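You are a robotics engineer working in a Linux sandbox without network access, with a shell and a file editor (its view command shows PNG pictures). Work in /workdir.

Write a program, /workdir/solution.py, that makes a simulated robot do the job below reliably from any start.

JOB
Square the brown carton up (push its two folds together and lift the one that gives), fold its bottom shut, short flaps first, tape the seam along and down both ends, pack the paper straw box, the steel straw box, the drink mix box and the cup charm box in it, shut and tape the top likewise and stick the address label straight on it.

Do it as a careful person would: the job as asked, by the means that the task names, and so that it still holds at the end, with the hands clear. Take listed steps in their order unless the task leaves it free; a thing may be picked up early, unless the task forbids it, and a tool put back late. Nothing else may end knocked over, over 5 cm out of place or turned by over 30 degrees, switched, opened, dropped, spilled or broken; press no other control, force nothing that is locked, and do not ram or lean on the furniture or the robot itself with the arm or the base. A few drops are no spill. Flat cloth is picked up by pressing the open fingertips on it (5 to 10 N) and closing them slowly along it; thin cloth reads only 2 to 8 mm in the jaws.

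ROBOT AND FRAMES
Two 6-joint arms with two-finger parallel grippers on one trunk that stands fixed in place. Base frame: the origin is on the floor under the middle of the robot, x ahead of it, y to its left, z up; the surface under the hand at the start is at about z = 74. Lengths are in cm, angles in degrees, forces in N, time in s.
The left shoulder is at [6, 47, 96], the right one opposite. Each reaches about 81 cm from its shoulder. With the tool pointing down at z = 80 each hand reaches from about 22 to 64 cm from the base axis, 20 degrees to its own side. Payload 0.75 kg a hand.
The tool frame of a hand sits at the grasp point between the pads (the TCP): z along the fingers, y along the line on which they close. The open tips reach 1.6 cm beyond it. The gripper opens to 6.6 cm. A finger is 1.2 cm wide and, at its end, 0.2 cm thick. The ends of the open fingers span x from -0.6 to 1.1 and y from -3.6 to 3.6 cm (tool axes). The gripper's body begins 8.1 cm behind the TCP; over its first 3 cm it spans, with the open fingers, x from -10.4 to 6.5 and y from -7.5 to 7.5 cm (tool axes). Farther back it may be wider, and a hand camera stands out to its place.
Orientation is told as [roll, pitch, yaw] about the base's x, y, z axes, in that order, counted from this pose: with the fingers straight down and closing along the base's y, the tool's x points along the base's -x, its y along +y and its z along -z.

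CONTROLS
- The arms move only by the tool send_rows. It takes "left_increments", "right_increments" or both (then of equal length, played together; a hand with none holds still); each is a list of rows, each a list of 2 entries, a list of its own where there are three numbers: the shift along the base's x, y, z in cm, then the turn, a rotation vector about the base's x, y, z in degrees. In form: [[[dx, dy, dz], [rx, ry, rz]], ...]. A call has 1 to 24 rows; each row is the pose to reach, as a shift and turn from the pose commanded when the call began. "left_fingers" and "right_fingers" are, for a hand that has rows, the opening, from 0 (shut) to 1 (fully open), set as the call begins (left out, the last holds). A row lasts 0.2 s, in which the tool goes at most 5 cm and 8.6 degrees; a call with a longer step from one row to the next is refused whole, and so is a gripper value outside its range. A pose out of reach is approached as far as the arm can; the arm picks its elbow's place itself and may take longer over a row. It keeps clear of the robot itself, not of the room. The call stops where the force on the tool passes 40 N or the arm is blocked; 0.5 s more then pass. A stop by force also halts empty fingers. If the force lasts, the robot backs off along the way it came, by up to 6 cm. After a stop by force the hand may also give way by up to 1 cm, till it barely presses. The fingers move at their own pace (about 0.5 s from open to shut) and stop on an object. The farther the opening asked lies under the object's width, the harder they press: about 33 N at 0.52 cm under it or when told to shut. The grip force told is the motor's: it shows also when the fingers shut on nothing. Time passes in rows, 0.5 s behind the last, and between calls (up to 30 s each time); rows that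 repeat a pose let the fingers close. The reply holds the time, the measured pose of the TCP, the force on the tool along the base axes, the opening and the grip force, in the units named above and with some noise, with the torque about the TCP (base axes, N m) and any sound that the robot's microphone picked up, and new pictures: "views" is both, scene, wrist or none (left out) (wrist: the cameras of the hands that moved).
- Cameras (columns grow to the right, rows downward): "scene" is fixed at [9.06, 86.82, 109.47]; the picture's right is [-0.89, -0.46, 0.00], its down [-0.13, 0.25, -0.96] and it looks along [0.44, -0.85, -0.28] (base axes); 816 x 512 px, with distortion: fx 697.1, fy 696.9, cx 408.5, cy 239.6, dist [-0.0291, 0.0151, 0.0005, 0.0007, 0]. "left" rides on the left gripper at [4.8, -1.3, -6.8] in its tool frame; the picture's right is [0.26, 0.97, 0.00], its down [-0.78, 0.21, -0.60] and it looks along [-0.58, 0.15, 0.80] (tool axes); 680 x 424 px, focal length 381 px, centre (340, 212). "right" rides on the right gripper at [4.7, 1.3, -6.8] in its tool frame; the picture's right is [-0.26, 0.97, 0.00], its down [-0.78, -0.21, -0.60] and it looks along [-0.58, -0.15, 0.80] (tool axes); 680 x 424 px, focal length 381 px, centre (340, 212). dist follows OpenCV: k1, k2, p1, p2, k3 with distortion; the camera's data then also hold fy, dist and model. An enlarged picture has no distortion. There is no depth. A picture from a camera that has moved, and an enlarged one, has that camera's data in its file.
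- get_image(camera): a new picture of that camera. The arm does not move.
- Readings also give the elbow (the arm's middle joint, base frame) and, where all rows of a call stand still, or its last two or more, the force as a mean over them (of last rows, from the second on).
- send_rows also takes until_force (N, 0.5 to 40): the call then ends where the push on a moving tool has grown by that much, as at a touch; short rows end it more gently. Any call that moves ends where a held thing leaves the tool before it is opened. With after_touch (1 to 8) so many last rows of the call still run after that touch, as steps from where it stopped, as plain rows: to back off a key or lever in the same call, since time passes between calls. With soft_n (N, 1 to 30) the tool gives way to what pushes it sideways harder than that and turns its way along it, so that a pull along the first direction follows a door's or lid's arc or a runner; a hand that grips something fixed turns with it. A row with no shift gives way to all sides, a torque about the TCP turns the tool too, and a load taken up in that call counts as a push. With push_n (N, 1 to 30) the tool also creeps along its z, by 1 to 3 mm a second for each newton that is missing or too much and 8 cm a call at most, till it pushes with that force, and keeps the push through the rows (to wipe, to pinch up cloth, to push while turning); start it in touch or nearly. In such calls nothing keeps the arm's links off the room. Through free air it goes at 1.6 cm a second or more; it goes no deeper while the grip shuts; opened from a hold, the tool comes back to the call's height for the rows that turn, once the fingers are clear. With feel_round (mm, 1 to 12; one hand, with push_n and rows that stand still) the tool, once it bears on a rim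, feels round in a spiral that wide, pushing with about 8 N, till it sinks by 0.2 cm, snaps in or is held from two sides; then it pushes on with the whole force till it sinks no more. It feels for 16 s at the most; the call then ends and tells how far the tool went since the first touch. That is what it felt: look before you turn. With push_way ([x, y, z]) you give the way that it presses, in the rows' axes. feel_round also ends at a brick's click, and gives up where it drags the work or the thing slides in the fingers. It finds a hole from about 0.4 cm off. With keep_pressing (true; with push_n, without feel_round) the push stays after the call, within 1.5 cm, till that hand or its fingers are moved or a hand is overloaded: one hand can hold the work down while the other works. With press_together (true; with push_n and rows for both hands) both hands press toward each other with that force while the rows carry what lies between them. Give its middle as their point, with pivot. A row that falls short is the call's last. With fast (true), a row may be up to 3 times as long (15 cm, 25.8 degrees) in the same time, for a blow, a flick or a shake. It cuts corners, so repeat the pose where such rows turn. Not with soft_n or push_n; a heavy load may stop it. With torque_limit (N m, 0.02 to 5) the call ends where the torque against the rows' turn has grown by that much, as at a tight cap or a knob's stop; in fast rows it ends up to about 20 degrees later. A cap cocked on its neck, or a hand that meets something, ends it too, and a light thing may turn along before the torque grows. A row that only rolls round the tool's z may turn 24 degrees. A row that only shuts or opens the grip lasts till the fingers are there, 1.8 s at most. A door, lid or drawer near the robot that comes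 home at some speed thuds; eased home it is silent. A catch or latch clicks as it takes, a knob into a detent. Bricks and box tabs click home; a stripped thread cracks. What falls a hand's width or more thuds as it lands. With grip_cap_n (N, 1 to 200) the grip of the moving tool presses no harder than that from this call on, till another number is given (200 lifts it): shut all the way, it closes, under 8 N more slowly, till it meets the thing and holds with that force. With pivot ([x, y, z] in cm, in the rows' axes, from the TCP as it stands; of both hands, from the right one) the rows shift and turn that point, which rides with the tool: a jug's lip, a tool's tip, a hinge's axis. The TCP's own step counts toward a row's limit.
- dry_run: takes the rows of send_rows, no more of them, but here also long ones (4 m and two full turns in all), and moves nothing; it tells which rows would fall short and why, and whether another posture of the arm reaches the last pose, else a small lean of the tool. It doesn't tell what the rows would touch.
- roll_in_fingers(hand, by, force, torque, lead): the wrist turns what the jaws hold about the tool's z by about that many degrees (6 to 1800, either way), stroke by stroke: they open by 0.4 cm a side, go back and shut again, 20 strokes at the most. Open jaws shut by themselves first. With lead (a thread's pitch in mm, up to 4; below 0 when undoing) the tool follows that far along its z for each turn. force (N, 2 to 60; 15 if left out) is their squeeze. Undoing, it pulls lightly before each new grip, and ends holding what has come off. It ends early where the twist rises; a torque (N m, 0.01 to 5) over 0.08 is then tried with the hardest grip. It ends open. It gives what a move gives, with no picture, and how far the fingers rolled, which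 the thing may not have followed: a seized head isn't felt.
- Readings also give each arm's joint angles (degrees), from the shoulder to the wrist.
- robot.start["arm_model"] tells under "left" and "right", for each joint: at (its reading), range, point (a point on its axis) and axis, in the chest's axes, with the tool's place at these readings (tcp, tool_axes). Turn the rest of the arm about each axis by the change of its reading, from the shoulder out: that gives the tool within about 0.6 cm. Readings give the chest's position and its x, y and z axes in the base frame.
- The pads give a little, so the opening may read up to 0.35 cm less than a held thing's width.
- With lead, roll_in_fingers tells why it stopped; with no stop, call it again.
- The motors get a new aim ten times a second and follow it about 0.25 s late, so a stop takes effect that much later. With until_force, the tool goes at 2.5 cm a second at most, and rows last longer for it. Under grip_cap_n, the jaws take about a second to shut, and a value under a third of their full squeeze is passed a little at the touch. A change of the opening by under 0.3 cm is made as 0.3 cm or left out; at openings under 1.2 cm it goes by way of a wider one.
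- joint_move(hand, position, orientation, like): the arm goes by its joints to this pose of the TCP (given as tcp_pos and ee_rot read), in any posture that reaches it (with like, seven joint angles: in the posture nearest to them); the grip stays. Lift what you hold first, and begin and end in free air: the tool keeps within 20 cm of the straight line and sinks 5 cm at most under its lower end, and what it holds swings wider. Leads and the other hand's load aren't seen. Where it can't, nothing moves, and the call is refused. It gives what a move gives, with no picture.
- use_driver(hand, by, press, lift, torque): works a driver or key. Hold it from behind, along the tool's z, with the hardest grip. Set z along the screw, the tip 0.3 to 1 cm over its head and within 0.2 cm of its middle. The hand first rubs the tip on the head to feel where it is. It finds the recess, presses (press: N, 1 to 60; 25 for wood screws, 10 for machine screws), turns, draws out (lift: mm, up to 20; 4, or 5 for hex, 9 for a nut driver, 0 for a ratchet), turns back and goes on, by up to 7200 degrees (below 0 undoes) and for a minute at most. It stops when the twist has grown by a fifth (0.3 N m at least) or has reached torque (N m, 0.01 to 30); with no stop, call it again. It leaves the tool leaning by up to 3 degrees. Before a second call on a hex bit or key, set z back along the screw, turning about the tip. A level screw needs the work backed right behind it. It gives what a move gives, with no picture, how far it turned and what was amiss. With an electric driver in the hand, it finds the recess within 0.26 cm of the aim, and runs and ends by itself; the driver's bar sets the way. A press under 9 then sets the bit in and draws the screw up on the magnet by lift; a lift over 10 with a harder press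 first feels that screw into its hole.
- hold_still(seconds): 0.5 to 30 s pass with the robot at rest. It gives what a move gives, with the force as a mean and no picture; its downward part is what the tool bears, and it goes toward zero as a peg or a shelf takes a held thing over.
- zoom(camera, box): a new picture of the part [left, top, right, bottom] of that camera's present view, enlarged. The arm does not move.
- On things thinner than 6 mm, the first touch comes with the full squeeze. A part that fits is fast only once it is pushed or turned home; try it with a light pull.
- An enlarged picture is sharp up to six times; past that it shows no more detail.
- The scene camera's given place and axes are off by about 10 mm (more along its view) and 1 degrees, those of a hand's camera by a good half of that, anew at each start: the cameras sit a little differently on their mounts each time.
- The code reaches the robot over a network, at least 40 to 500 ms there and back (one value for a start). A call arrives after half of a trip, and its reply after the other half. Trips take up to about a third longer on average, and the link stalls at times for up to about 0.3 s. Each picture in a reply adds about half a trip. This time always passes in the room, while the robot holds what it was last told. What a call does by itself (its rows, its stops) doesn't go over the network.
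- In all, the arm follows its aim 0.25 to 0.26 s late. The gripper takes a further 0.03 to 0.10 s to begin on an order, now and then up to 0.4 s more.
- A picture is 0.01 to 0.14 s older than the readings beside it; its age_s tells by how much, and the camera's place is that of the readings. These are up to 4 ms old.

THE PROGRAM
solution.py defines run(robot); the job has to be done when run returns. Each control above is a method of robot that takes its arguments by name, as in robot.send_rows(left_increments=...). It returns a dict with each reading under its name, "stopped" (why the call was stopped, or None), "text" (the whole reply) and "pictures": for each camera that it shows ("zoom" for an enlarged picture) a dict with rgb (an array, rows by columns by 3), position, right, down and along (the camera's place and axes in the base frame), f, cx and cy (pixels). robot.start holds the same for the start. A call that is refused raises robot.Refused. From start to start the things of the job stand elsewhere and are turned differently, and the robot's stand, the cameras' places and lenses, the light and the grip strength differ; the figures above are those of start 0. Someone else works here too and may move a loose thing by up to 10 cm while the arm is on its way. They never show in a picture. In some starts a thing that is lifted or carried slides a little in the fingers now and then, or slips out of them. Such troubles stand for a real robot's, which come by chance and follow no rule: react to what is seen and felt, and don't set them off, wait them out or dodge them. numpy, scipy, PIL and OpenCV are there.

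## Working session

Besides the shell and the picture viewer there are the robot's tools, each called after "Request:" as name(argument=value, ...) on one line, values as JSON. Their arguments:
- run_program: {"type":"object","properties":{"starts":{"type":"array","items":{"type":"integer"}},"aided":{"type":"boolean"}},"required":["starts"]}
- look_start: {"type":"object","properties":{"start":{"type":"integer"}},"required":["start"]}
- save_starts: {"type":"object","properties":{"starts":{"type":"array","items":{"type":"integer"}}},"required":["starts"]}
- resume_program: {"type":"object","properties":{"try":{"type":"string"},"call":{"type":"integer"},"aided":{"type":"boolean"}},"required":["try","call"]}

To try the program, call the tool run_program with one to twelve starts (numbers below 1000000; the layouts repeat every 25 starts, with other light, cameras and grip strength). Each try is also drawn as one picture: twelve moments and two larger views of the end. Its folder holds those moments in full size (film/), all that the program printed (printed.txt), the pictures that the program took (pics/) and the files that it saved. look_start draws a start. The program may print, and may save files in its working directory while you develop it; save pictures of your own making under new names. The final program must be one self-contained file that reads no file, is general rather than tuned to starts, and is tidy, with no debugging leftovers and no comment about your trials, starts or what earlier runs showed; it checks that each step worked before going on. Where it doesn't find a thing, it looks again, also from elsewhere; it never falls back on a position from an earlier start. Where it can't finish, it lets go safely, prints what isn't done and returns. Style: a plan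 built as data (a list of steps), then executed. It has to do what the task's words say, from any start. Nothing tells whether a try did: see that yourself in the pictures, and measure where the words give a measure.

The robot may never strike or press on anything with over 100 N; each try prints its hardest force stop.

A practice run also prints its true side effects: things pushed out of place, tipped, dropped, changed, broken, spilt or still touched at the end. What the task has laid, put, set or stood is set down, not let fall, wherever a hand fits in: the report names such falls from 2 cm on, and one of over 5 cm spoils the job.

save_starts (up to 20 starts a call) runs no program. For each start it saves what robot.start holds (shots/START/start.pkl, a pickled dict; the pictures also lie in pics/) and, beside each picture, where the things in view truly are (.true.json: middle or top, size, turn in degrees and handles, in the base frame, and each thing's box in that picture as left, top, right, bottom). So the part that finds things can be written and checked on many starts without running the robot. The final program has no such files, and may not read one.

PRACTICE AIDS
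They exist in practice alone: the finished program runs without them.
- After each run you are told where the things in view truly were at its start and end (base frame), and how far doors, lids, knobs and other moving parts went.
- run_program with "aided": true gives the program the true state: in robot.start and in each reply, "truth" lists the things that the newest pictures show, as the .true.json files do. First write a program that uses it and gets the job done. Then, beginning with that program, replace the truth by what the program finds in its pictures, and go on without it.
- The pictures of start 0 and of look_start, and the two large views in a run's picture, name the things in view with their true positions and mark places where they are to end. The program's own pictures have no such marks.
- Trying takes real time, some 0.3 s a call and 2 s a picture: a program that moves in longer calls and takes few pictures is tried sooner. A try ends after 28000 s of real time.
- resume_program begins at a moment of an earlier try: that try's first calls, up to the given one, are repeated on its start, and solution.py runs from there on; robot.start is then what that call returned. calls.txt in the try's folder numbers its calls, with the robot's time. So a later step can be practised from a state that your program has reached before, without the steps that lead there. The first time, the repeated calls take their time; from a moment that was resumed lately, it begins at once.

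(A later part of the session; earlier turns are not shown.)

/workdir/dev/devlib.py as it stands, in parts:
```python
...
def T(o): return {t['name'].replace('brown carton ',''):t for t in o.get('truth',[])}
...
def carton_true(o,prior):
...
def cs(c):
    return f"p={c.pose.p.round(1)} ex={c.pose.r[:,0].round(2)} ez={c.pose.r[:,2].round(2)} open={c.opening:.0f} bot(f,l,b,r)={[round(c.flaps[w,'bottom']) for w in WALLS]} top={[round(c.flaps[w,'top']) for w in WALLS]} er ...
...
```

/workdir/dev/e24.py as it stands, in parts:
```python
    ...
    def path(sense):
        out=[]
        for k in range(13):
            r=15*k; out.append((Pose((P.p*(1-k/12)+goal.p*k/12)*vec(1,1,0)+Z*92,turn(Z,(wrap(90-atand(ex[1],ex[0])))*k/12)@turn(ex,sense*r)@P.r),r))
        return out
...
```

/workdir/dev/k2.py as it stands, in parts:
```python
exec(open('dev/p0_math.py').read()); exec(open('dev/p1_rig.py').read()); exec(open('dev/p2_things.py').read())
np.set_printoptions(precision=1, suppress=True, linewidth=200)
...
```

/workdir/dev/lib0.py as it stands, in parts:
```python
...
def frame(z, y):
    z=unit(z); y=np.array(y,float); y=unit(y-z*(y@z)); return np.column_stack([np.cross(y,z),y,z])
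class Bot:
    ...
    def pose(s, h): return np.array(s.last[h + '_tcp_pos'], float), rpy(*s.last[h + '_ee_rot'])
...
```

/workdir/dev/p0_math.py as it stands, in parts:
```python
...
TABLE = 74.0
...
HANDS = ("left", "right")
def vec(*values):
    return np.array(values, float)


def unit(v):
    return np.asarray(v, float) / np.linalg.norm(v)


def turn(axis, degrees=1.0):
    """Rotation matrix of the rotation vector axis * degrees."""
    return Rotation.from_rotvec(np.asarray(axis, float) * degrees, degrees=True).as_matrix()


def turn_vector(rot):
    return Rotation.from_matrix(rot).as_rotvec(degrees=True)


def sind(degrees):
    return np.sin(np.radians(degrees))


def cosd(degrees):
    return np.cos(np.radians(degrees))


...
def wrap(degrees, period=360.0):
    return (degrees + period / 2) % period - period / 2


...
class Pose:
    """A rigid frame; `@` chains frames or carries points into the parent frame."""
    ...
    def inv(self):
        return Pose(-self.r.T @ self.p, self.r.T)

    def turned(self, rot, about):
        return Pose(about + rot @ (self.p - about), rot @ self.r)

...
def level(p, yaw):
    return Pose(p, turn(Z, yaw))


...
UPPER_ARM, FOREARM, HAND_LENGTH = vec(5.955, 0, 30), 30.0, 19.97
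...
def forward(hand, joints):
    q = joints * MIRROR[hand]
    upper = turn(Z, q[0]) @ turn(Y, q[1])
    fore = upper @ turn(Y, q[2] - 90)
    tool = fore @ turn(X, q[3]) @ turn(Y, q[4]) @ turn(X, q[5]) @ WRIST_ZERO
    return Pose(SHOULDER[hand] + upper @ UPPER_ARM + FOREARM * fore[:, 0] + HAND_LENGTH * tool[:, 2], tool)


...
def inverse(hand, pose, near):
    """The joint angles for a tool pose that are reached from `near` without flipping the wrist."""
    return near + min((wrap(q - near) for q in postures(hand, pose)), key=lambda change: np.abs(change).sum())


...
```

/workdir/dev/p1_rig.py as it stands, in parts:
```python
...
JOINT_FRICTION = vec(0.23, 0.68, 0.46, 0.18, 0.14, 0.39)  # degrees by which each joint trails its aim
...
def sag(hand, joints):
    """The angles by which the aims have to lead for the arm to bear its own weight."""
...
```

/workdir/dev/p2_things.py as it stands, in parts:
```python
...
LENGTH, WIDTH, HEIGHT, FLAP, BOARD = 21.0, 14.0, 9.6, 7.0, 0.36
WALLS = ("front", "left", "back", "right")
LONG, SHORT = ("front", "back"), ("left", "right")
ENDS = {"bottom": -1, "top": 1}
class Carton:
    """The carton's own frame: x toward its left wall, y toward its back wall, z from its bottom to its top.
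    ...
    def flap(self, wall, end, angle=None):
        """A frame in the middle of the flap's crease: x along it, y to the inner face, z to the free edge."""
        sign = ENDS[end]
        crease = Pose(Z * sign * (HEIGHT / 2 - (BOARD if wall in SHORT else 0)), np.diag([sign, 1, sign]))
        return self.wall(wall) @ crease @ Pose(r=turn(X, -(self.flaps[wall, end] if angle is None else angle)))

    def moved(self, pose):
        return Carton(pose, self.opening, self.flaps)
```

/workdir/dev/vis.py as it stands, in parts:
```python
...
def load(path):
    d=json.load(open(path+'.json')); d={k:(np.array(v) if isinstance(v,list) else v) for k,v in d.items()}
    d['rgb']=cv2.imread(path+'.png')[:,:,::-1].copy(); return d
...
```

View /workdir/m.png

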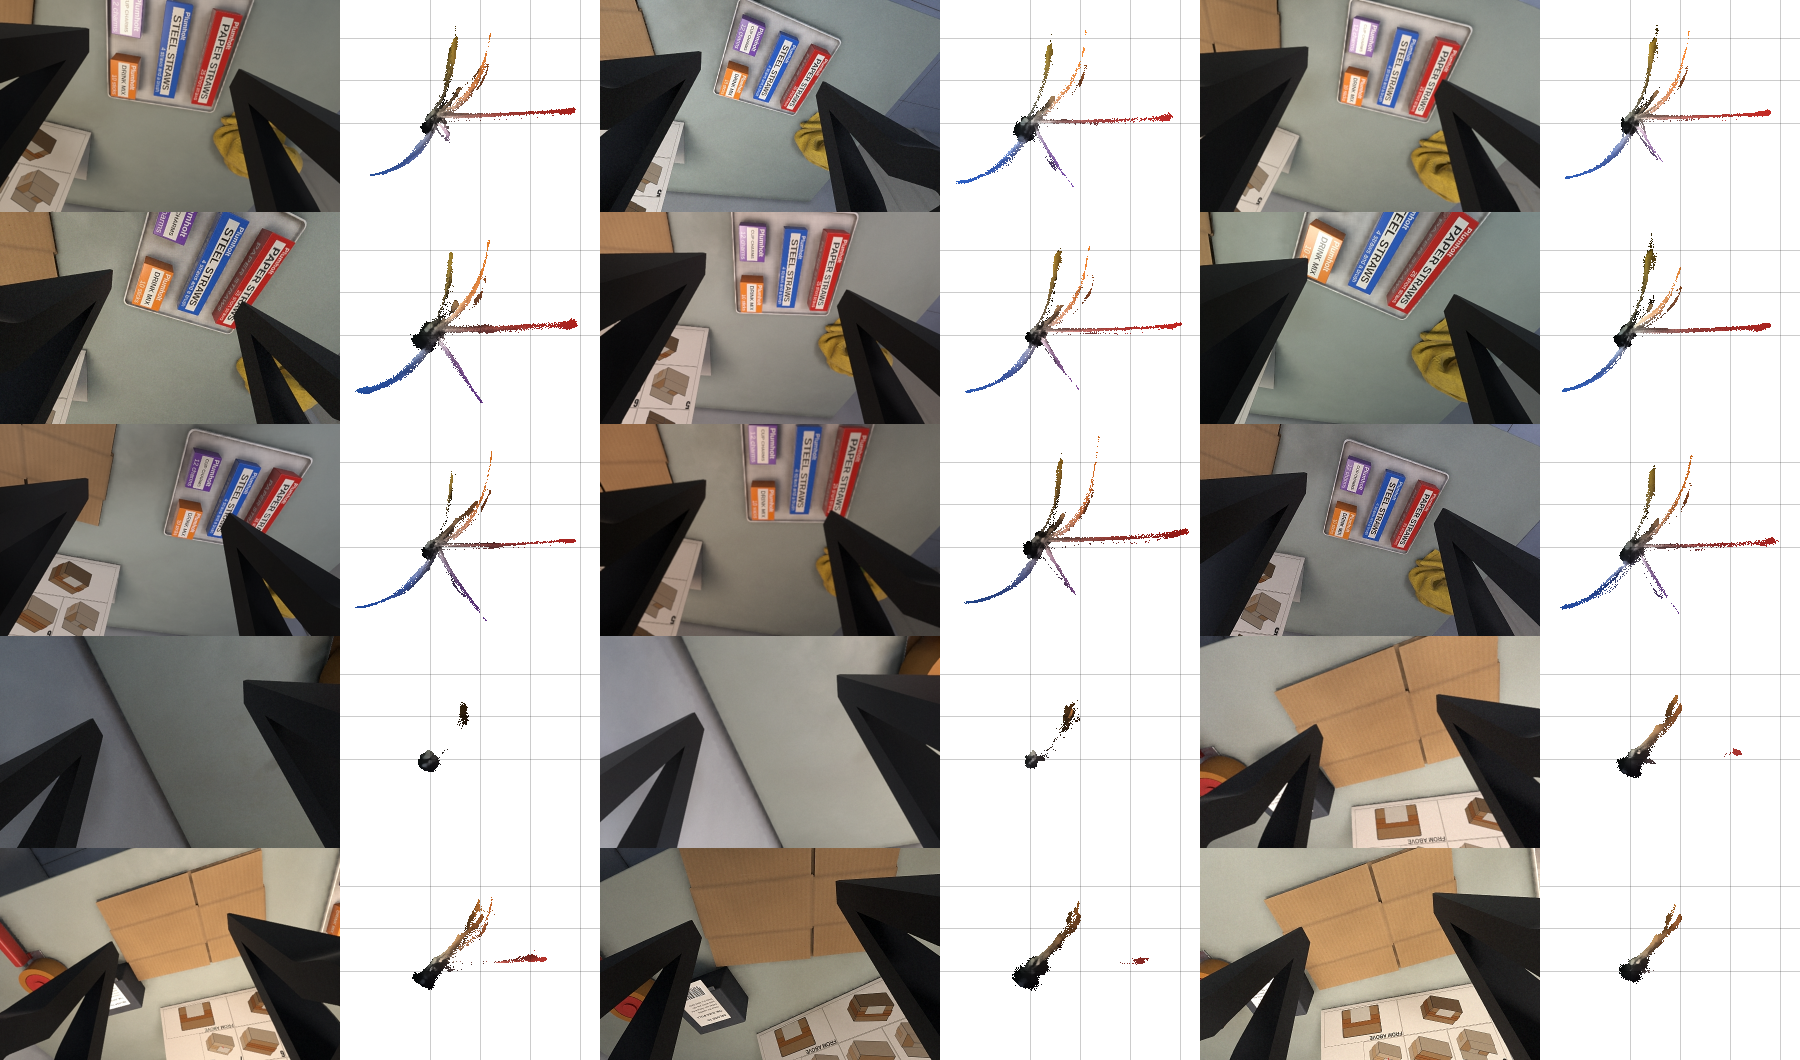

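```bash
cd /workdir; python3 - <<'P'
import re
s=open('dev/p0_math.py').read()
s=s.replace('''    return Rotation.from_rotvec(np.asarray(axis, float) * degrees, degrees=True).as_matrix()''','''    return cv2.Rodrigues(np.radians(np.asarray(axis, float) * degrees))[0]''')
open('dev/p0_math.py','w').write(s)
P
cat > dev/p3_sight.py <<'P'


# ---------------------------------------------------------------- fitting block models to pictures

# Hue (degrees in the plane of log colour ratios), its tolerance, and the least strength of each colour.
COLOURS = {"card": (52, 19, 0.19), "orange": (50, 20, 0.42), "red": (3, 18, 0.35), "blue": (-138, 22, 0.3),
           "purple": (-55, 25, 0.13)}
CORNERS = np.array([[a, b, c] for a in (-1, 1) for b in (-1, 1) for c in (-1, 1)], float)
EDGES = [(i, j) for i in range(8) for j in range(i) if np.abs(CORNERS[i] - CORNERS[j]).sum() == 2]


class Block:
    """A box-shaped part of a model, given by two opposite corners in a frame. Colour None only hides things."""

    def __init__(self, frame, low, high, colour):
        low, high = vec(*low), vec(*high)
        self.pose, self.half, self.colour = frame @ Pose((low + high) / 2), np.abs(high - low) / 2, colour


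def cast(blocks, origin, rays):
    """For each ray: the index of the block that it meets first (or -1), how far along, and the normal there."""
    first, depth, normal = np.full(len(rays), -1), np.full(len(rays), np.inf), np.zeros((len(rays), 3))
    for index, block in enumerate(blocks):
        start, way = (origin - block.pose.p) @ block.pose.r, rays @ block.pose.r + 1e-12
        entries, exits = np.sort([(-block.half - start) / way, (block.half - start) / way], axis=0)
        near = entries.max(axis=1)
        met = (near < exits.min(axis=1)) & (near > 0) & (near < depth)
        first[met], depth[met], normal[met] = index, near[met], block.pose.r.T[entries.argmax(axis=1)[met]]
    return first, depth, normal


def ramp(value, low, high):
    return np.clip((value - low) / (high - low), 0, 1).astype(np.float32)


def sample(image, pixels, outside=0.0):
    flat = pixels.reshape(-1, pixels.shape[-2], 2).astype(np.float32)
    return cv2.remap(image, flat, None, cv2.INTER_LINEAR, borderValue=outside).reshape(pixels.shape[:-1])


class View:
    """A picture of a hand's camera, with the pose of that camera and of its tool."""

    def __init__(self, picture, camera, tool, white=None):
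        self.camera, self.tool = camera, tool
        self.focus, self.centre = picture["f"], vec(picture["cx"], picture["cy"]) - 0.5
        self.rgb = picture["rgb"]
        log = np.log(cv2.GaussianBlur(self.rgb.astype(np.float32), (0, 0), 1.0) + 8)
        self.light = log.mean(axis=2)
        chroma = log[..., 0] - log[..., 1] + 1j * (log[..., 1] - log[..., 2])
        if white is None:
            grey = chroma[(np.abs(chroma) < 0.25) & (self.light > np.percentile(self.light, 40))]
            white = np.median(grey.real) + 1j * np.median(grey.imag) if grey.size else 0
        self.white = white
        self.strength, self.hue = np.abs(chroma - white), np.angle(chroma - white, deg=True)
        self.bright = np.percentile(self.light, 85)
        dark = (self.light < self.bright - 0.75) & (self.strength < 0.33)
        self.clear = 1 - cv2.morphologyEx(dark.astype(np.float32), cv2.MORPH_OPEN, np.ones((7, 7)))
        self.shares = {}

    def share(self, colour):
        """How much each pixel looks like a colour, from 0 to 1."""
        if colour not in self.shares:
            hue, tolerance, least = COLOURS[colour]
            self.shares[colour] = (ramp(self.strength, 0.6 * least, 1.4 * least)
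                                   * ramp(np.abs(wrap(self.hue - hue)), 1.3 * tolerance, 0.8 * tolerance))
        return self.shares[colour]

    def project(self, points, camera=None):
        camera = camera or self.camera
        local = (points - camera.p) @ camera.r
        return self.centre + self.focus * local[..., :2] / np.maximum(local[..., 2:], 0.5)

    def rays(self, pixels, camera=None):
        flat = (pixels - self.centre) / self.focus
        return np.column_stack([flat, np.ones(len(flat))]) @ (camera or self.camera).r.T

    def slide_score(self, blocks, about, moves):
        """How well the coloured blocks match the picture after each (dx, dy, turn about `about`)."""
        cell = 7
        outline = self.project(np.vstack([b.pose @ (CORNERS * b.half) for b in blocks if b.colour]))
        low, high = np.maximum(outline.min(axis=0), -200) - 3 * cell, np.minimum(outline.max(axis=0), 900) + 3 * cell
        if np.any(high <= low):
            return np.zeros(len(moves))
        cell = max(3.0, np.sqrt(np.prod(high - low) / 900))
        grid = np.stack(np.meshgrid(*(np.arange(a, b, cell) for a, b in zip(low, high))), axis=-1)
        rays = self.rays(grid.reshape(-1, 2))
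        first, depth, _ = cast(blocks, self.camera.p, rays)
        colours = np.array([b.colour or "" for b in blocks] + [""])[first].reshape(grid.shape[:2])
        score, total = np.zeros(len(moves)), 1e-6
        spin = np.exp(1j * np.radians(moves[:, 2:]))
        for colour in set(colours.ravel()) - {""}:
            away, nearest = ndimage.distance_transform_edt(colours != colour, return_indices=True)
            used = (away <= 2).ravel() & ((first < 0) | (colours != "").ravel())
            reach = depth.reshape(away.shape)[tuple(nearest)].ravel()
            points = self.camera.p + rays[used] * reach[used, None]
            flat = ((points[:, 0] - about[0]) + 1j * (points[:, 1] - about[1])) * spin
            moved = np.stack(np.broadcast_arrays(flat.real + about[0] + moves[:, :1], flat.imag + about[1] + moves[:, 1:2],
                                                 points[:, 2]), axis=-1)
            evidence = cv2.blur((2 * self.share(colour) - 1) * self.clear, (int(cell), int(cell)))
            score += sample(evidence, self.project(moved)) @ np.where(away.ravel()[used] == 0, 1.0, -1.0)
            total += used.sum()
        return score / total

    def edge_matches(self, blocks, camera, reach):
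        """Points on the model's visible edges, and the places across the edge where the picture shows them."""
        owner, local, along = [], [], []
        for index, block in enumerate(blocks):
            for i, j in EDGES if block.colour else ():
                a, b = CORNERS[i] * block.half, CORNERS[j] * block.half
                count = int(np.linalg.norm(b - a) / 0.8)
                owner += [index] * count
                local += [a + (b - a) * (k + 0.5) / count for k in range(count)]
                along += [block.pose.r @ unit(b - a)] * count
        owner, local, along = np.array(owner), np.array(local), np.array(along)
        points = block_points(blocks, owner, local)
        pixels = self.project(points, camera)
        tangent = self.project(points + 0.2 * along, camera) - pixels
        length = np.linalg.norm(tangent, axis=1)
        across = tangent[:, ::-1] * vec(1, -1) / (length[:, None] + 1e-9)
        distance = (points - camera.p) @ camera.r[:, 2]
        sides = [cast(blocks, camera.p, self.rays(pixels + side * across, camera)) for side in (-1.2, 1.2)]
        (one, near_one, face_one), (two, near_two, face_two) = sides
        names = np.array([b.colour or "hidden" for b in blocks] + [""])
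        bent = (np.abs((face_one * face_two).sum(axis=1)) < 0.9) | (np.abs(np.nan_to_num(near_one) - np.nan_to_num(near_two)) > 2)
        seen = ((np.minimum(near_one, near_two) > distance - 0.6) & ((one == owner) | (two == owner)) & bent
                & (length > 0.3) & (distance > 4) & (names[one] != "hidden") & (names[two] != "hidden")
                & (sample(self.clear, pixels[None])[0] > 0.5))
        if not seen.any():
            return owner[:0], local[:0], pixels[:0], across[:0], np.zeros(0), 0
        owner, local, pixels, across, one, two = (a[seen] for a in (owner, local, pixels, across, one, two))
        offsets = np.arange(-reach - 3, reach + 4)
        lines = pixels[:, None] + offsets[:, None] * across[:, None]

        def step(profile):
            return (profile[:, 4:-2] + profile[:, 5:-1] - profile[:, 1:-5] - profile[:, 2:-4]) / 2

        shade = np.tanh(np.abs(step(sample(self.light, lines))) / 0.3)
        sign = (names[two] == names[owner]).astype(float) - (names[one] == names[owner])
        response = shade * np.where(sign == 0, 0.6, 0.25)[:, None]
        for colour in set(names[owner]):
            mine = names[owner] == colour
            change = step(sample(self.share(colour), lines[mine]))
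            response[mine] += np.where(sign[mine, None] == 0, -np.abs(change), sign[mine, None] * change)
        response *= ndimage.minimum_filter1d(sample(self.clear, lines), 7)[:, 3:-3]
        best = (response * np.exp(-0.5 * (offsets[3:-3] / reach) ** 2)).argmax(axis=1).clip(1, 2 * reach - 1)
        before, peak, after = (response[np.arange(len(best)), best + k] for k in (-1, 0, 1))
        found = best - reach + np.clip((after - before) / (2 * np.maximum(2 * peak - before - after, 1e-3)), -1, 1)
        return owner, local, pixels + found[:, None] * across, across, ramp(peak, 0.08, 0.7), np.abs(sign)


def block_points(blocks, owner, local):
    places, axes = np.array([b.pose.p for b in blocks]), np.array([b.pose.r for b in blocks])
    return places[owner] + np.einsum("nij,nj->ni", axes[owner], local)


def fit_edges(views, build, guess, spread, reaches=(14, 10, 7, 5, 4, 3)):
    """Fit numbers to pictures. build(numbers) gives each view's camera pose and blocks.

    Returns the numbers, their uncertainty, and the share of the visible outline that the pictures bear out.
    """
    numbers = guess.copy()
    for reach in reaches:
        matches = [view.edge_matches(blocks, camera, reach) for view, (camera, blocks) in zip(views, build(numbers))]

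        def misses(values):
            return np.concatenate([((view.project(block_points(blocks, m[0], m[1]), camera) - m[2]) * m[3]).sum(axis=1)
                                   for view, (camera, blocks), m in zip(views, build(values), matches)])

        miss, trust = misses(numbers), np.concatenate([m[4] for m in matches])
        slopes = np.column_stack([(misses(numbers + nudge) - miss) / 0.01 for nudge in np.diag(0.01 * spread)])
        change = np.zeros(len(guess))
        for scale in reach * vec(0.6, 0.4, 0.3, 0.3):
            weight = trust / (1 + ((miss + slopes @ change) / scale) ** 2) ** 2 / 6
            stiffness = slopes.T @ (slopes * weight[:, None]) + np.eye(len(guess))
            change = -np.linalg.solve(stiffness, slopes.T @ (weight * miss) + (numbers - guess) / spread)
        numbers = numbers + change * spread
    outline = np.concatenate([m[5] * np.ones(len(m[4])) for m in matches])
    support = (outline * trust * (np.abs(miss + slopes @ change) < 2)).sum() / (outline.sum() + 4)
    return numbers, spread * np.sqrt(np.diag(np.linalg.inv(stiffness))), support
P
python3 - <<'P'
s=open('/workdir/dev/p2_things.py').read()
s=s.replace('''    def moved(self, pose):''','''    def blocks(self):
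        parts = []
        for name in WALLS:
            wall, half = self.wall(name), (LENGTH if name in LONG else WIDTH) / 2
            parts.append(Block(wall, (-half, -BOARD / 2, -HEIGHT / 2), (half, BOARD / 2, HEIGHT / 2), "card"))
            half -= 0.2 if name in LONG else 0.4
            parts += [Block(self.flap(name, end), (-half, -BOARD / 2, 0), (half, BOARD / 2, FLAP), "card") for end in ENDS]
        return parts

    def moved(self, pose):''')
open('/workdir/dev/p2_things.py','w').write(s)
P
cat > dev/off.py <<'P'
import glob,json,time
for f in sorted(glob.glob('/workdir/dev/p[0-9]*.py'))+['/workdir/dev/devlib.py']: exec(open(f).read())
def loadpic(path):
    d=json.load(open(path[:-4]+'.json')); d={k:(np.array(v) if isinstance(v,list) else v) for k,v in d.items()}
    d['rgb']=cv2.imread(path)[:,:,::-1].copy(); return d
def campose(p):
    u,_,v=np.linalg.svd(np.column_stack([p['right'],p['down'],p['along']])); return Pose(p['position'],u@v)
def montage(ims,cols,w=520,name='m.png'):
    ims=[cv2.resize(i,(w,int(w*i.shape[0]/i.shape[1])),interpolation=cv2.INTER_AREA) for i in ims]
    while len(ims)%cols: ims.append(ims[0]*0)
    cv2.imwrite('/workdir/'+name,np.vstack([np.hstack(ims[i:i+cols]) for i in range(0,len(ims),cols)])[:,:,::-1])
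P
cat >> dev/devlib.py <<'P'
def overlay(view,camera,blocks,text=''):
    im=cv2.resize(view.rgb,None,fx=2,fy=2); im[cv2.resize(view.clear,None,fx=2,fy=2)<.5]//=2
    m=view.edge_matches(blocks,camera,3)
    if len(m[0]):
        for p,t,s in zip(view.project(block_points(blocks,m[0],m[1]),camera),m[4],m[5]):
            cv2.circle(im,(int(2*p[0]+1),int(2*p[1]+1)),3,(255,0,0) if t<.2 else (0,255,0) if s else (0,255,255),-1)
    cv2.putText(im,text,(6,34),0,1.1,(255,255,0),2); return im
P
cat > dev/c1.py <<'P'
exec(open('/workdir/dev/off.py').read())
GO={'paper straw box':'red','steel straw box':'blue','drink mix box':'orange','cup charm box':'purple'}
for run,S in (('052_start0',0),('052_start2',2)):
    data=pickle.load(open(f'runs/{run}/cal.pkl','rb')); files=sorted(glob.glob(f'runs/{run}/pics/*.png'))[3:]
    t={}
    for d in data: t.update(T({'truth':d[5]}))
    c=t['brown carton']; F=level([*c['centre'][:2],TABLE],c['yaw']+90); v,u,_=F.r.T
    C=carton_true({'truth':list(t.values())},Carton(Pose(F@vec(0,-7,.7),np.column_stack([u,Z,v])),2)); print(cs(C))
    B=C.blocks()+[Block(level(t[k]['centre'],t[k]['yaw']),-np.array(t[k]['size'])/2,np.array(t[k]['size'])/2,col) for k,col in GO.items()]
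    out=[]; ims=[]
    for d,f in zip(data,files):
        t0=time.time(); p=loadpic(f); tool=Pose(d[2],d[3]); V=View(p,campose(d[4]),tool)
        mv=np.array([[x,y,a] for x in np.arange(-5,5.1,.7) for y in np.arange(-5,5.1,.7) for a in (-6,-3,0,3,6)])
        sc=V.slide_score(B,C.pose.p,mv); m=mv[sc.argmax()]
        W=Pose().turned(turn(Z,m[2]),C.pose.p)+vec(m[0],m[1],0); cam0=W.inv()@V.camera; piv=cam0@vec(0,0,32)
        cam=lambda x: cam0.turned(turn(x[3:]),piv)+x[:3]
        x,sd,sup=fit_edges([V],lambda x:[(cam(x),B)],np.zeros(6),vec(3,3,3,10,10,10))
        K=cam(x); e=turn_vector(K.r@V.camera.r.T); tt=K@V.camera.inv()@tool
        print(d[0][0],d[1].round(),'rot(tool)',tool.r.T@e,'tcp',tool.r.T@(tt.p-tool.p),'sd',sd[3:].max().round(2),'sup %.2f %.2f'%(sup,time.time()-t0)) if len(out)%4==0 else 0
        out.append((d[0],d[1],tool.p,tool.r,V.camera.p,V.camera.r,K.p,K.r,sd,sup,d[6])); ims.append(overlay(V,K,B))
    pickle.dump(out,open(f'dev/cal{S}.pkl','wb'))
    if S==0: montage(ims[::7][:9],3)
P
python3 dev/c1.py
```

```text
p=[48.6 -2.2 74.6] ex=[0.08 1.   0.  ] ez=[ 1.   -0.08 -0.  ] open=2 bot(f,l,b,r)=[0, 0, 0, 0] top=[0, 0, 0, 0] err=0.1
l [ 14.  11. 102.  43.  48.  93.] rot(tool) [0.02 2.28 0.56] tcp [-0.61  0.53 -0.49] sd 0.61 sup 0.49 0.30
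l [ 58.  21.  91. 135. -52.   9.] rot(tool) [-0.66 -0.91  1.27] tcp [ 0.71  0.38 -0.41] sd 0.57 sup 0.82 0.26
l [ 56.  16.  89. -34.  85. -47.] rot(tool) [-0.65 -0.77  1.34] tcp [ 0.92  0.4  -0.05] sd 0.85 sup 0.73 0.27
l [ 26.  12. 104.  51.  44.  60.] rot(tool) [-0.43 -0.82  1.01] tcp [ 0.76  0.42 -0.34] sd 0.62 sup 0.88 0.25
l [ 36.  18.  83.  -9.  87. -16.] rot(tool) [-1.38 -0.57  0.9 ] tcp [ 0.75  0.14 -0.07] sd 0.56 sup 0.73 0.23
l [55. 23. 76. -8. 98. 20.] rot(tool) [-0.71 -0.53  1.01] tcp [ 0.77  0.31 -0.2 ] sd 0.38 sup 0.80 0.24
l [ 33.   8.  86. -26.  82. -80.] rot(tool) [-1.25 -0.06  0.79] tcp [ 0.71 -0.06 -0.28] sd 0.58 sup 0.64 0.24
r [  52.   17.   79.  -34.   61. -113.] rot(tool) [ 0.55 -2.74  4.03] tcp [-1.4   0.96  1.41] sd 0.53 sup 0.82 0.28
r [  62.   19.   83.  -53.   61. -116.] rot(tool) [ 0.59 -3.67  3.79] tcp [-1.39  1.01  1.75] sd 0.93 sup 0.86 0.38
r [ 67.  34.  58. -52.  84. -83.] rot(tool) [-1.22 -3.74  2.66] tcp [-1.19  0.96  1.74] sd 0.59 sup 0.90 0.26
r [ 35.  13. 108.  63.  34.  64.] rot(tool) [-0.79 -2.52  2.46] tcp [0.31 1.53 1.02] sd 0.89 sup 0.76 0.38
r [63. 30. 59. -4. 85. 85.] rot(tool) [-0.63  3.05  2.63] tcp [-1.4   0.21  0.62] sd 0.86 sup 0.93 0.22
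r [33. 31. 66. 36. 75. 52.] rot(tool) [-2.4   1.84  3.32] tcp [-1.44  0.88  0.34] sd 0.91 sup 0.89 0.24
r [40.  9. 86. 25. 60. 90.] rot(tool) [0.47 2.82 4.76] tcp [-1.76  1.72  0.43] sd 0.89 sup 0.90 0.23
p=[48.5 -3.8 74.6] ex=[-0.06  1.    0.  ] ez=[1.   0.06 0.  ] open=2 bot(f,l,b,r)=[0, 0, 0, 0] top=[0, 0, 0, 0] err=0.1
l [ 17.  10. 103.  43.  46.  95.] rot(tool) [0.76 3.51 0.59] tcp [-1.22 -0.02 -0.74] sd 0.67 sup 0.46 0.23
l [ 62.  21.  85. 144. -62.  -0.] rot(tool) [-2.2  -1.47  1.14] tcp [-0.24  0.01 -0.71] sd 0.57 sup 0.86 0.22
l [ 62.  17.  98. -46.  73. -52.] rot(tool) [ 0.7  -2.56  1.62] tcp [ 0.12 -0.47 -0.4 ] sd 0.59 sup 0.85 0.24
l [ 15.  -2. 123.  59.  31. 100.] rot(tool) [0.46 0.29 0.  ] tcp [ 0.12 -0.5  -0.96] sd 0.46 sup 0.70 0.21
l [ 52.  -3. 112. -46.  63. -71.] rot(tool) [ 0.07 -2.45  1.04] tcp [-0.06 -0.57 -0.4 ] sd 0.56 sup 0.79 0.22
l [ 28.  31.  55.  -6. 104. -82.] rot(tool) [-0.5  -2.68  2.48] tcp [ 0.35 -0.15 -0.59] sd 0.58 sup 0.79 0.27
l [ 42.  19.  70. -28. 104. -74.] rot(tool) [-1.02 -1.75  1.81] tcp [-0.17 -0.97 -0.74] sd 0.88 sup 0.78 0.26
r [  52.   13.   85.  -35.   59. -112.] rot(tool) [-0.64 -1.62 -1.62] tcp [-0.02  0.71  0.72] sd 0.59 sup 0.94 0.24
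r [  62.   15.   89.  -55.   60. -113.] rot(tool) [-0.23 -1.09 -1.58] tcp [-0.35  0.85  0.68] sd 0.62 sup 0.92 0.26
r [ 52.  23.  76. -28.  72. -79.] rot(tool) [-0.92 -0.64 -1.9 ] tcp [-0.31  0.39  0.46] sd 0.62 sup 0.86 0.23
r [  48.   22.   69.  -18.   58. -133.] rot(tool) [-0.09 -0.83 -1.52] tcp [-0.65  0.85  0.42] sd 0.6 sup 0.90 0.26
r [  65.   23.   85.  -51.   41. -124.] rot(tool) [-0.15 -1.28 -1.56] tcp [-0.21  0.92  0.45] sd 0.37 sup 0.90 0.27
r [  52.   15.   96.  -49.   28. -135.] rot(tool) [ 0.09 -1.51 -1.11] tcp [-0.38  1.11  0.73] sd 1.0 sup 0.90 0.25
r [ 37. -14. 132.  32.  44.  10.] rot(tool) [-0.54  1.18 -2.21] tcp [-0.64  0.22  0.09] sd 0.28 sup 0.84 0.27
```

View /workdir/m.png

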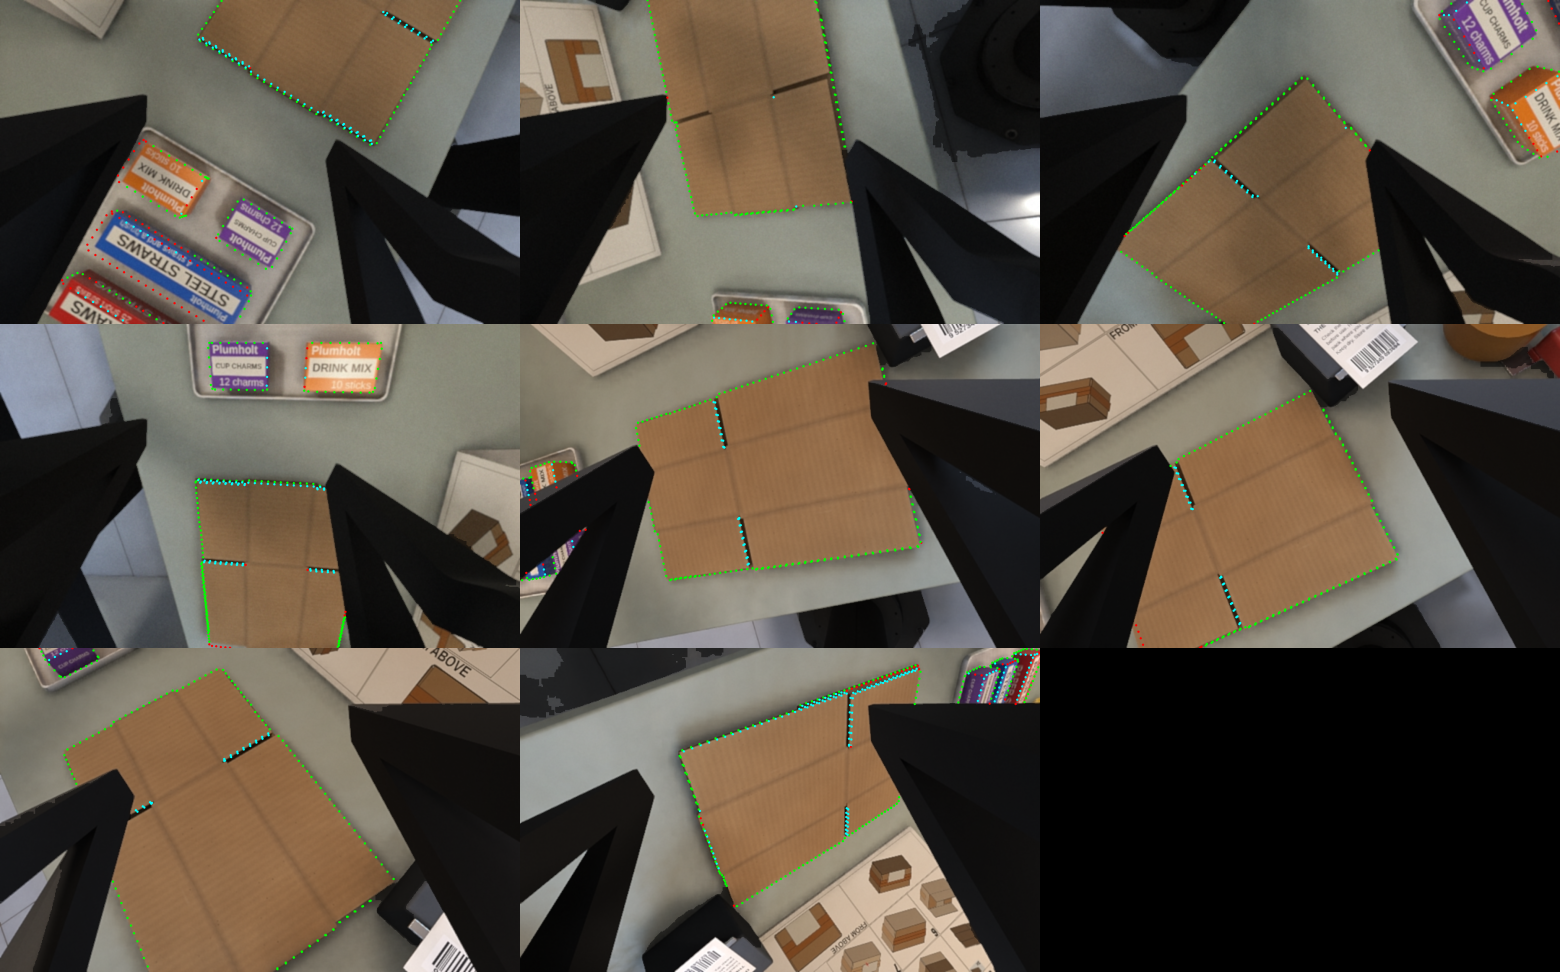

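```bash
cd /workdir; cat > dev/c2.py <<'P'
exec(open('/workdir/dev/off.py').read())
def levers(h,q):
    def heights(q):
        pose = forward(h, q); return vec(pose.p[2] - HAND_LENGTH * pose.r[2, 2], HAND_LENGTH * pose.r[2, 2], pose.r[2, 0])
    return (np.array([heights(q + s) for s in np.eye(6)]) - heights(q)) / np.radians(1)
for S in (0,2):
  for h in HANDS:
    D=[d for d in pickle.load(open(f'dev/cal{S}.pkl','rb')) if d[0]==h and d[9]>.72]
    pre=[]
    for d in D:
        K=Pose(d[6],d[7]); px=np.array([[a,b,1] for a in (-.4,0,.4) for b in (-.35,0,.2)])@K.r.T
        pts=K.p+px*np.minimum((74.5-K.p[2])/np.minimum(px[:,2],-.1),50)[:,None]
        loc=K.inv()@pts; pre.append((d[1],Pose(d[4],d[5]),pts,loc,forward(h,d[1]).inv()@Pose(d[4],d[5]),sag(h,d[1]),d[10],K))
    def model(x,p,use):
        q,c,pts,loc,M,sg,lag,K=p; x=x*use
        dq=x[6:12]+x[12:18]*sg+x[18:24]*np.tanh(sg/.05)+x[24:30]*lag/JOINT_FRICTION+x[30:36]*sind(q)+x[36:42]*cosd(q)
        return forward(h,q+dq)@M@Pose(x[:3],turn(x[3:6]))
    sp=np.r_[[.5]*3,[.6]*3,[2]*6,[1]*6,[1]*6,[.5]*6,[1]*12]
    for name,idx in (('none',[]),('mount',[0]),('m+off',[0,1]),('m+off+sag',[0,1,2]),('m+off+back',[0,1,3]),('m+o+s+b',[0,1,2,3]),('m+o+lag',[0,1,4]),('m+o+sin',[0,1,5,6]),('all',range(7))):
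        use=np.repeat([k in idx for k in range(7)],6)*1.
        def res(x):
            r=[]
            for p in pre:
                l=model(x,p,use).inv()@p[2]; r.append(((l[:,:2]/l[:,2:]-p[3][:,:2]/p[3][:,2:])*380).ravel())
            return np.r_[np.concatenate(r)/6,x/sp]
        s=optimize.least_squares(res,np.zeros(42),loss='soft_l1'); r=s.fun[:-42].reshape(len(pre),-1)*6
        print(S,h,len(D),name,'rms px %.1f median view %.1f'%(np.sqrt((r**2).mean()),np.median(np.sqrt((r**2).mean(1)))), s.x[use>0] if name in('m+o+s+b','m+off') else '')
P
python3 dev/c2.py
```

```text
0 left 24 none rms px 5.2 median view 5.2 
0 left 24 mount rms px 1.7 median view 1.3 
0 left 24 m+off rms px 0.9 median view 0.8 [ 0.54 -0.26 -0.76 -0.21  0.33  0.3  -0.05 -0.    0.21 -0.04 -0.35 -1.09]
0 left 24 m+off+sag rms px 0.9 median view 0.8 
0 left 24 m+off+back rms px 0.9 median view 0.8 
0 left 24 m+o+s+b rms px 0.8 median view 0.8 [ 0.53 -0.24 -0.77 -0.2   0.34  0.3  -0.05 -0.08  0.16 -0.04 -0.35 -1.1   0.   -0.12  0.01 -0.12  0.05 -0.03  0.    0.02 -0.04  0.05  0.    0.04]
0 left 24 m+o+lag rms px 0.8 median view 0.7 
0 left 24 m+o+sin rms px 0.8 median view 0.7 
0 left 24 all rms px 0.8 median view 0.7 
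0 right 27 none rms px 13.4 median view 13.4 
0 right 27 mount rms px 9.5 median view 9.5 
0 right 27 m+off rms px 1.6 median view 1.1 [ 0.68  0.11  1.33 -0.45  0.24  0.26 -1.04  0.1  -0.14  2.82 -0.    1.38]
0 right 27 m+off+sag rms px 1.5 median view 1.1 
0 right 27 m+off+back rms px 1.5 median view 1.1 
0 right 27 m+o+s+b rms px 1.5 median view 1.2 [ 0.68  0.1   1.4  -0.35  0.22  0.24 -1.04 -0.14 -0.12  2.8  -0.02  1.37 -0.   -0.09 -0.16 -0.22 -0.28 -0.12 -0.    0.04  0.03 -0.06  0.02  0.09]
0 right 27 m+o+lag rms px 1.5 median view 1.1 
0 right 27 m+o+sin rms px 1.5 median view 1.1 
0 right 27 all rms px 1.4 median view 1.1 
2 left 21 none rms px 12.1 median view 12.9 
2 left 21 mount rms px 6.1 median view 5.3 
2 left 21 m+off rms px 0.8 median view 0.8 [ 0.09  0.23 -0.82 -0.42 -0.17  0.03 -0.41 -0.21  0.5   1.69 -0.66 -2.24]
2 left 21 m+off+sag rms px 0.8 median view 0.8 
2 left 21 m+off+back rms px 0.8 median view 0.7 
2 left 21 m+o+s+b rms px 0.8 median view 0.7 [ 0.1   0.22 -0.77 -0.41 -0.17  0.03 -0.4  -0.25  0.23  1.68 -0.68 -2.24 -0.    0.01 -0.38 -0.09  0.   -0.02  0.    0.06 -0.06 -0.03  0.05  0.02]
2 left 21 m+o+lag rms px 0.8 median view 0.7 
2 left 21 m+o+sin rms px 0.8 median view 0.6 
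2 left 21 all rms px 0.8 median view 0.6 
2 right 28 none rms px 11.4 median view 11.9 
2 right 28 mount rms px 4.1 median view 2.9 
2 right 28 m+off rms px 1.2 median view 0.9 [ 0.38  0.25  0.46 -0.08  0.2  -0.06 -0.03  0.54 -0.75  0.09  1.06 -1.97]
2 right 28 m+off+sag rms px 1.2 median view 0.8 
2 right 28 m+off+back rms px 1.2 median view 0.9 
2 right 28 m+o+s+b rms px 1.2 median view 0.8 [ 0.39  0.23  0.46 -0.05  0.17 -0.08 -0.05  0.65 -0.71  0.13  1.08 -2.   -0.    0.25 -0.17  0.05 -0.42 -0.09  0.   -0.16  0.17 -0.04  0.05  0.02]
2 right 28 m+o+lag rms px 1.2 median view 0.9 
2 right 28 m+o+sin rms px 1.2 median view 0.8 
2 right 28 all rms px 1.1 median view 0.8 
```

```bash
cd /workdir
python3 - <<'P'
s=open('/workdir/dev/p3_sight.py').read()
s=s.replace('''def fit_edges(views, build, guess, spread, reaches=(14, 10, 7, 5, 4, 3)):''','''def fit_edges(views, build, guess, spread, start=None, reaches=(14, 10, 7, 5, 4, 3)):''')
s=s.replace("    numbers = guess.copy()\n","    numbers = guess if start is None else start\n")
open('/workdir/dev/p3_sight.py','w').write(s)
P
cat > dev/c3.py <<'P'
exec(open('/workdir/dev/off.py').read())
# free the flat carton's dimensions in a bundle over all views
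for run,S in (('052_start0',0),('052_start2',2)):
    data=pickle.load(open(f'runs/{run}/cal.pkl','rb')); files=sorted(glob.glob(f'runs/{run}/pics/*.png'))[3:]
    t={}
    for d in data: t.update(T({'truth':d[5]}))
    c=t['brown carton']; F=level([*c['centre'][:2],TABLE],c['yaw']+90); v,u,_=F.r.T
    C=carton_true({'truth':list(t.values())},Carton(Pose(F@vec(0,-7,.7),np.column_stack([u,Z,v])),2))
    V=[View(loadpic(f),campose(d[4]),Pose(d[2],d[3])) for d,f in zip(data,files)]
    Q=[inverse(d[0],Pose(d[2],d[3]),d[1]) for d in data]; M=[Pose(d[2],d[3]).inv()@campose(d[4]) for d in data]
    x0={0:[0.54,-0.26,-0.76,-0.21,0.33,0.3,-0.05,-0.,0.21,-0.04,-0.35,-1.09,0.68,0.11,1.33,-0.45,0.24,0.26,-1.04,0.1,-0.14,2.82,-0.,1.38],2:[0.09,0.23,-0.82,-0.42,-0.17,0.03,-0.41,-0.21,0.5,1.69,-0.66,-2.24,0.38,0.25,0.46,-0.08,0.2,-0.06,-0.03,0.54,-0.75,0.09,1.06,-1.97]}[S]
    def build(x):
        a=x[24:]; G=F@level([a[0],a[1],0],a[2])
        B=[Block(G,(-4.8,-24.7-a[3],.3),(4.8,10.7+a[3],1.0+a[6]),'card'),Block(G,(-11.8-a[5],-24.4-a[4],.3),(11.8+a[5],10.4+a[4],1.0+a[6]),'card')]
        out=[]
        for d,q,m in zip(data,Q,M):
            y=x[:12] if d[0]=='left' else x[12:24]
            out.append((forward(d[0],q+y[6:])@m@Pose(y[:3],turn(y[3:6])),B))
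        return out
    sp=np.r_[np.tile(np.r_[.4,.4,.8,.4,.4,.4,[2]*6],2),1,1,2,.5,.5,.5,.3]
    x,sd,sup=fit_edges(V,build,np.zeros(31),sp,np.r_[x0,np.zeros(7)],(6,4,3,3))
    print(x[:12],x[12:24],x[24:],sup,sep='\n'); print(sd)
    if S==0: montage([overlay(v,*b) for v,b in list(zip(V,build(x)))[3::14]],2,900)
P
python3 dev/c3.py
```

```text
[ 0.66 -0.14 -0.76 -0.02  0.26  0.2  -0.29 -0.3   0.35 -0.05 -0.35 -1.42]
[ 0.7   0.25  1.42 -0.3   0.18  0.13 -1.14  0.6  -0.26  2.66 -0.02  1.32]
[ 0.13  0.06  0.19  0.    0.    0.   -0.14]
0.7603794505809556
[0.06 0.05 0.05 0.07 0.24 0.32 0.05 0.13 0.08 0.03 0.02 0.4  0.07 0.06 0.05 0.1  0.25 0.32 0.05 0.14 0.08 0.04 0.03 0.4  0.04 0.05 0.07 0.5  0.5  0.5  0.15]
[ 0.12  0.22 -0.76 -0.44 -0.06  0.08 -0.47 -0.63  0.42  1.56 -0.58 -2.65]
[ 0.4   0.35  0.45 -0.03  0.18 -0.   -0.48  0.83 -0.65  0.11  1.13 -1.92]
[ 0.18 -0.26 -0.09  0.   -0.    0.   -0.07]
0.6904200783868608
[0.05 0.05 0.06 0.06 0.24 0.32 0.06 0.12 0.08 0.03 0.03 0.4  0.07 0.07 0.05 0.1  0.24 0.32 0.05 0.14 0.08 0.04 0.02 0.4  0.05 0.05 0.07 0.5  0.5  0.5  0.14]
```

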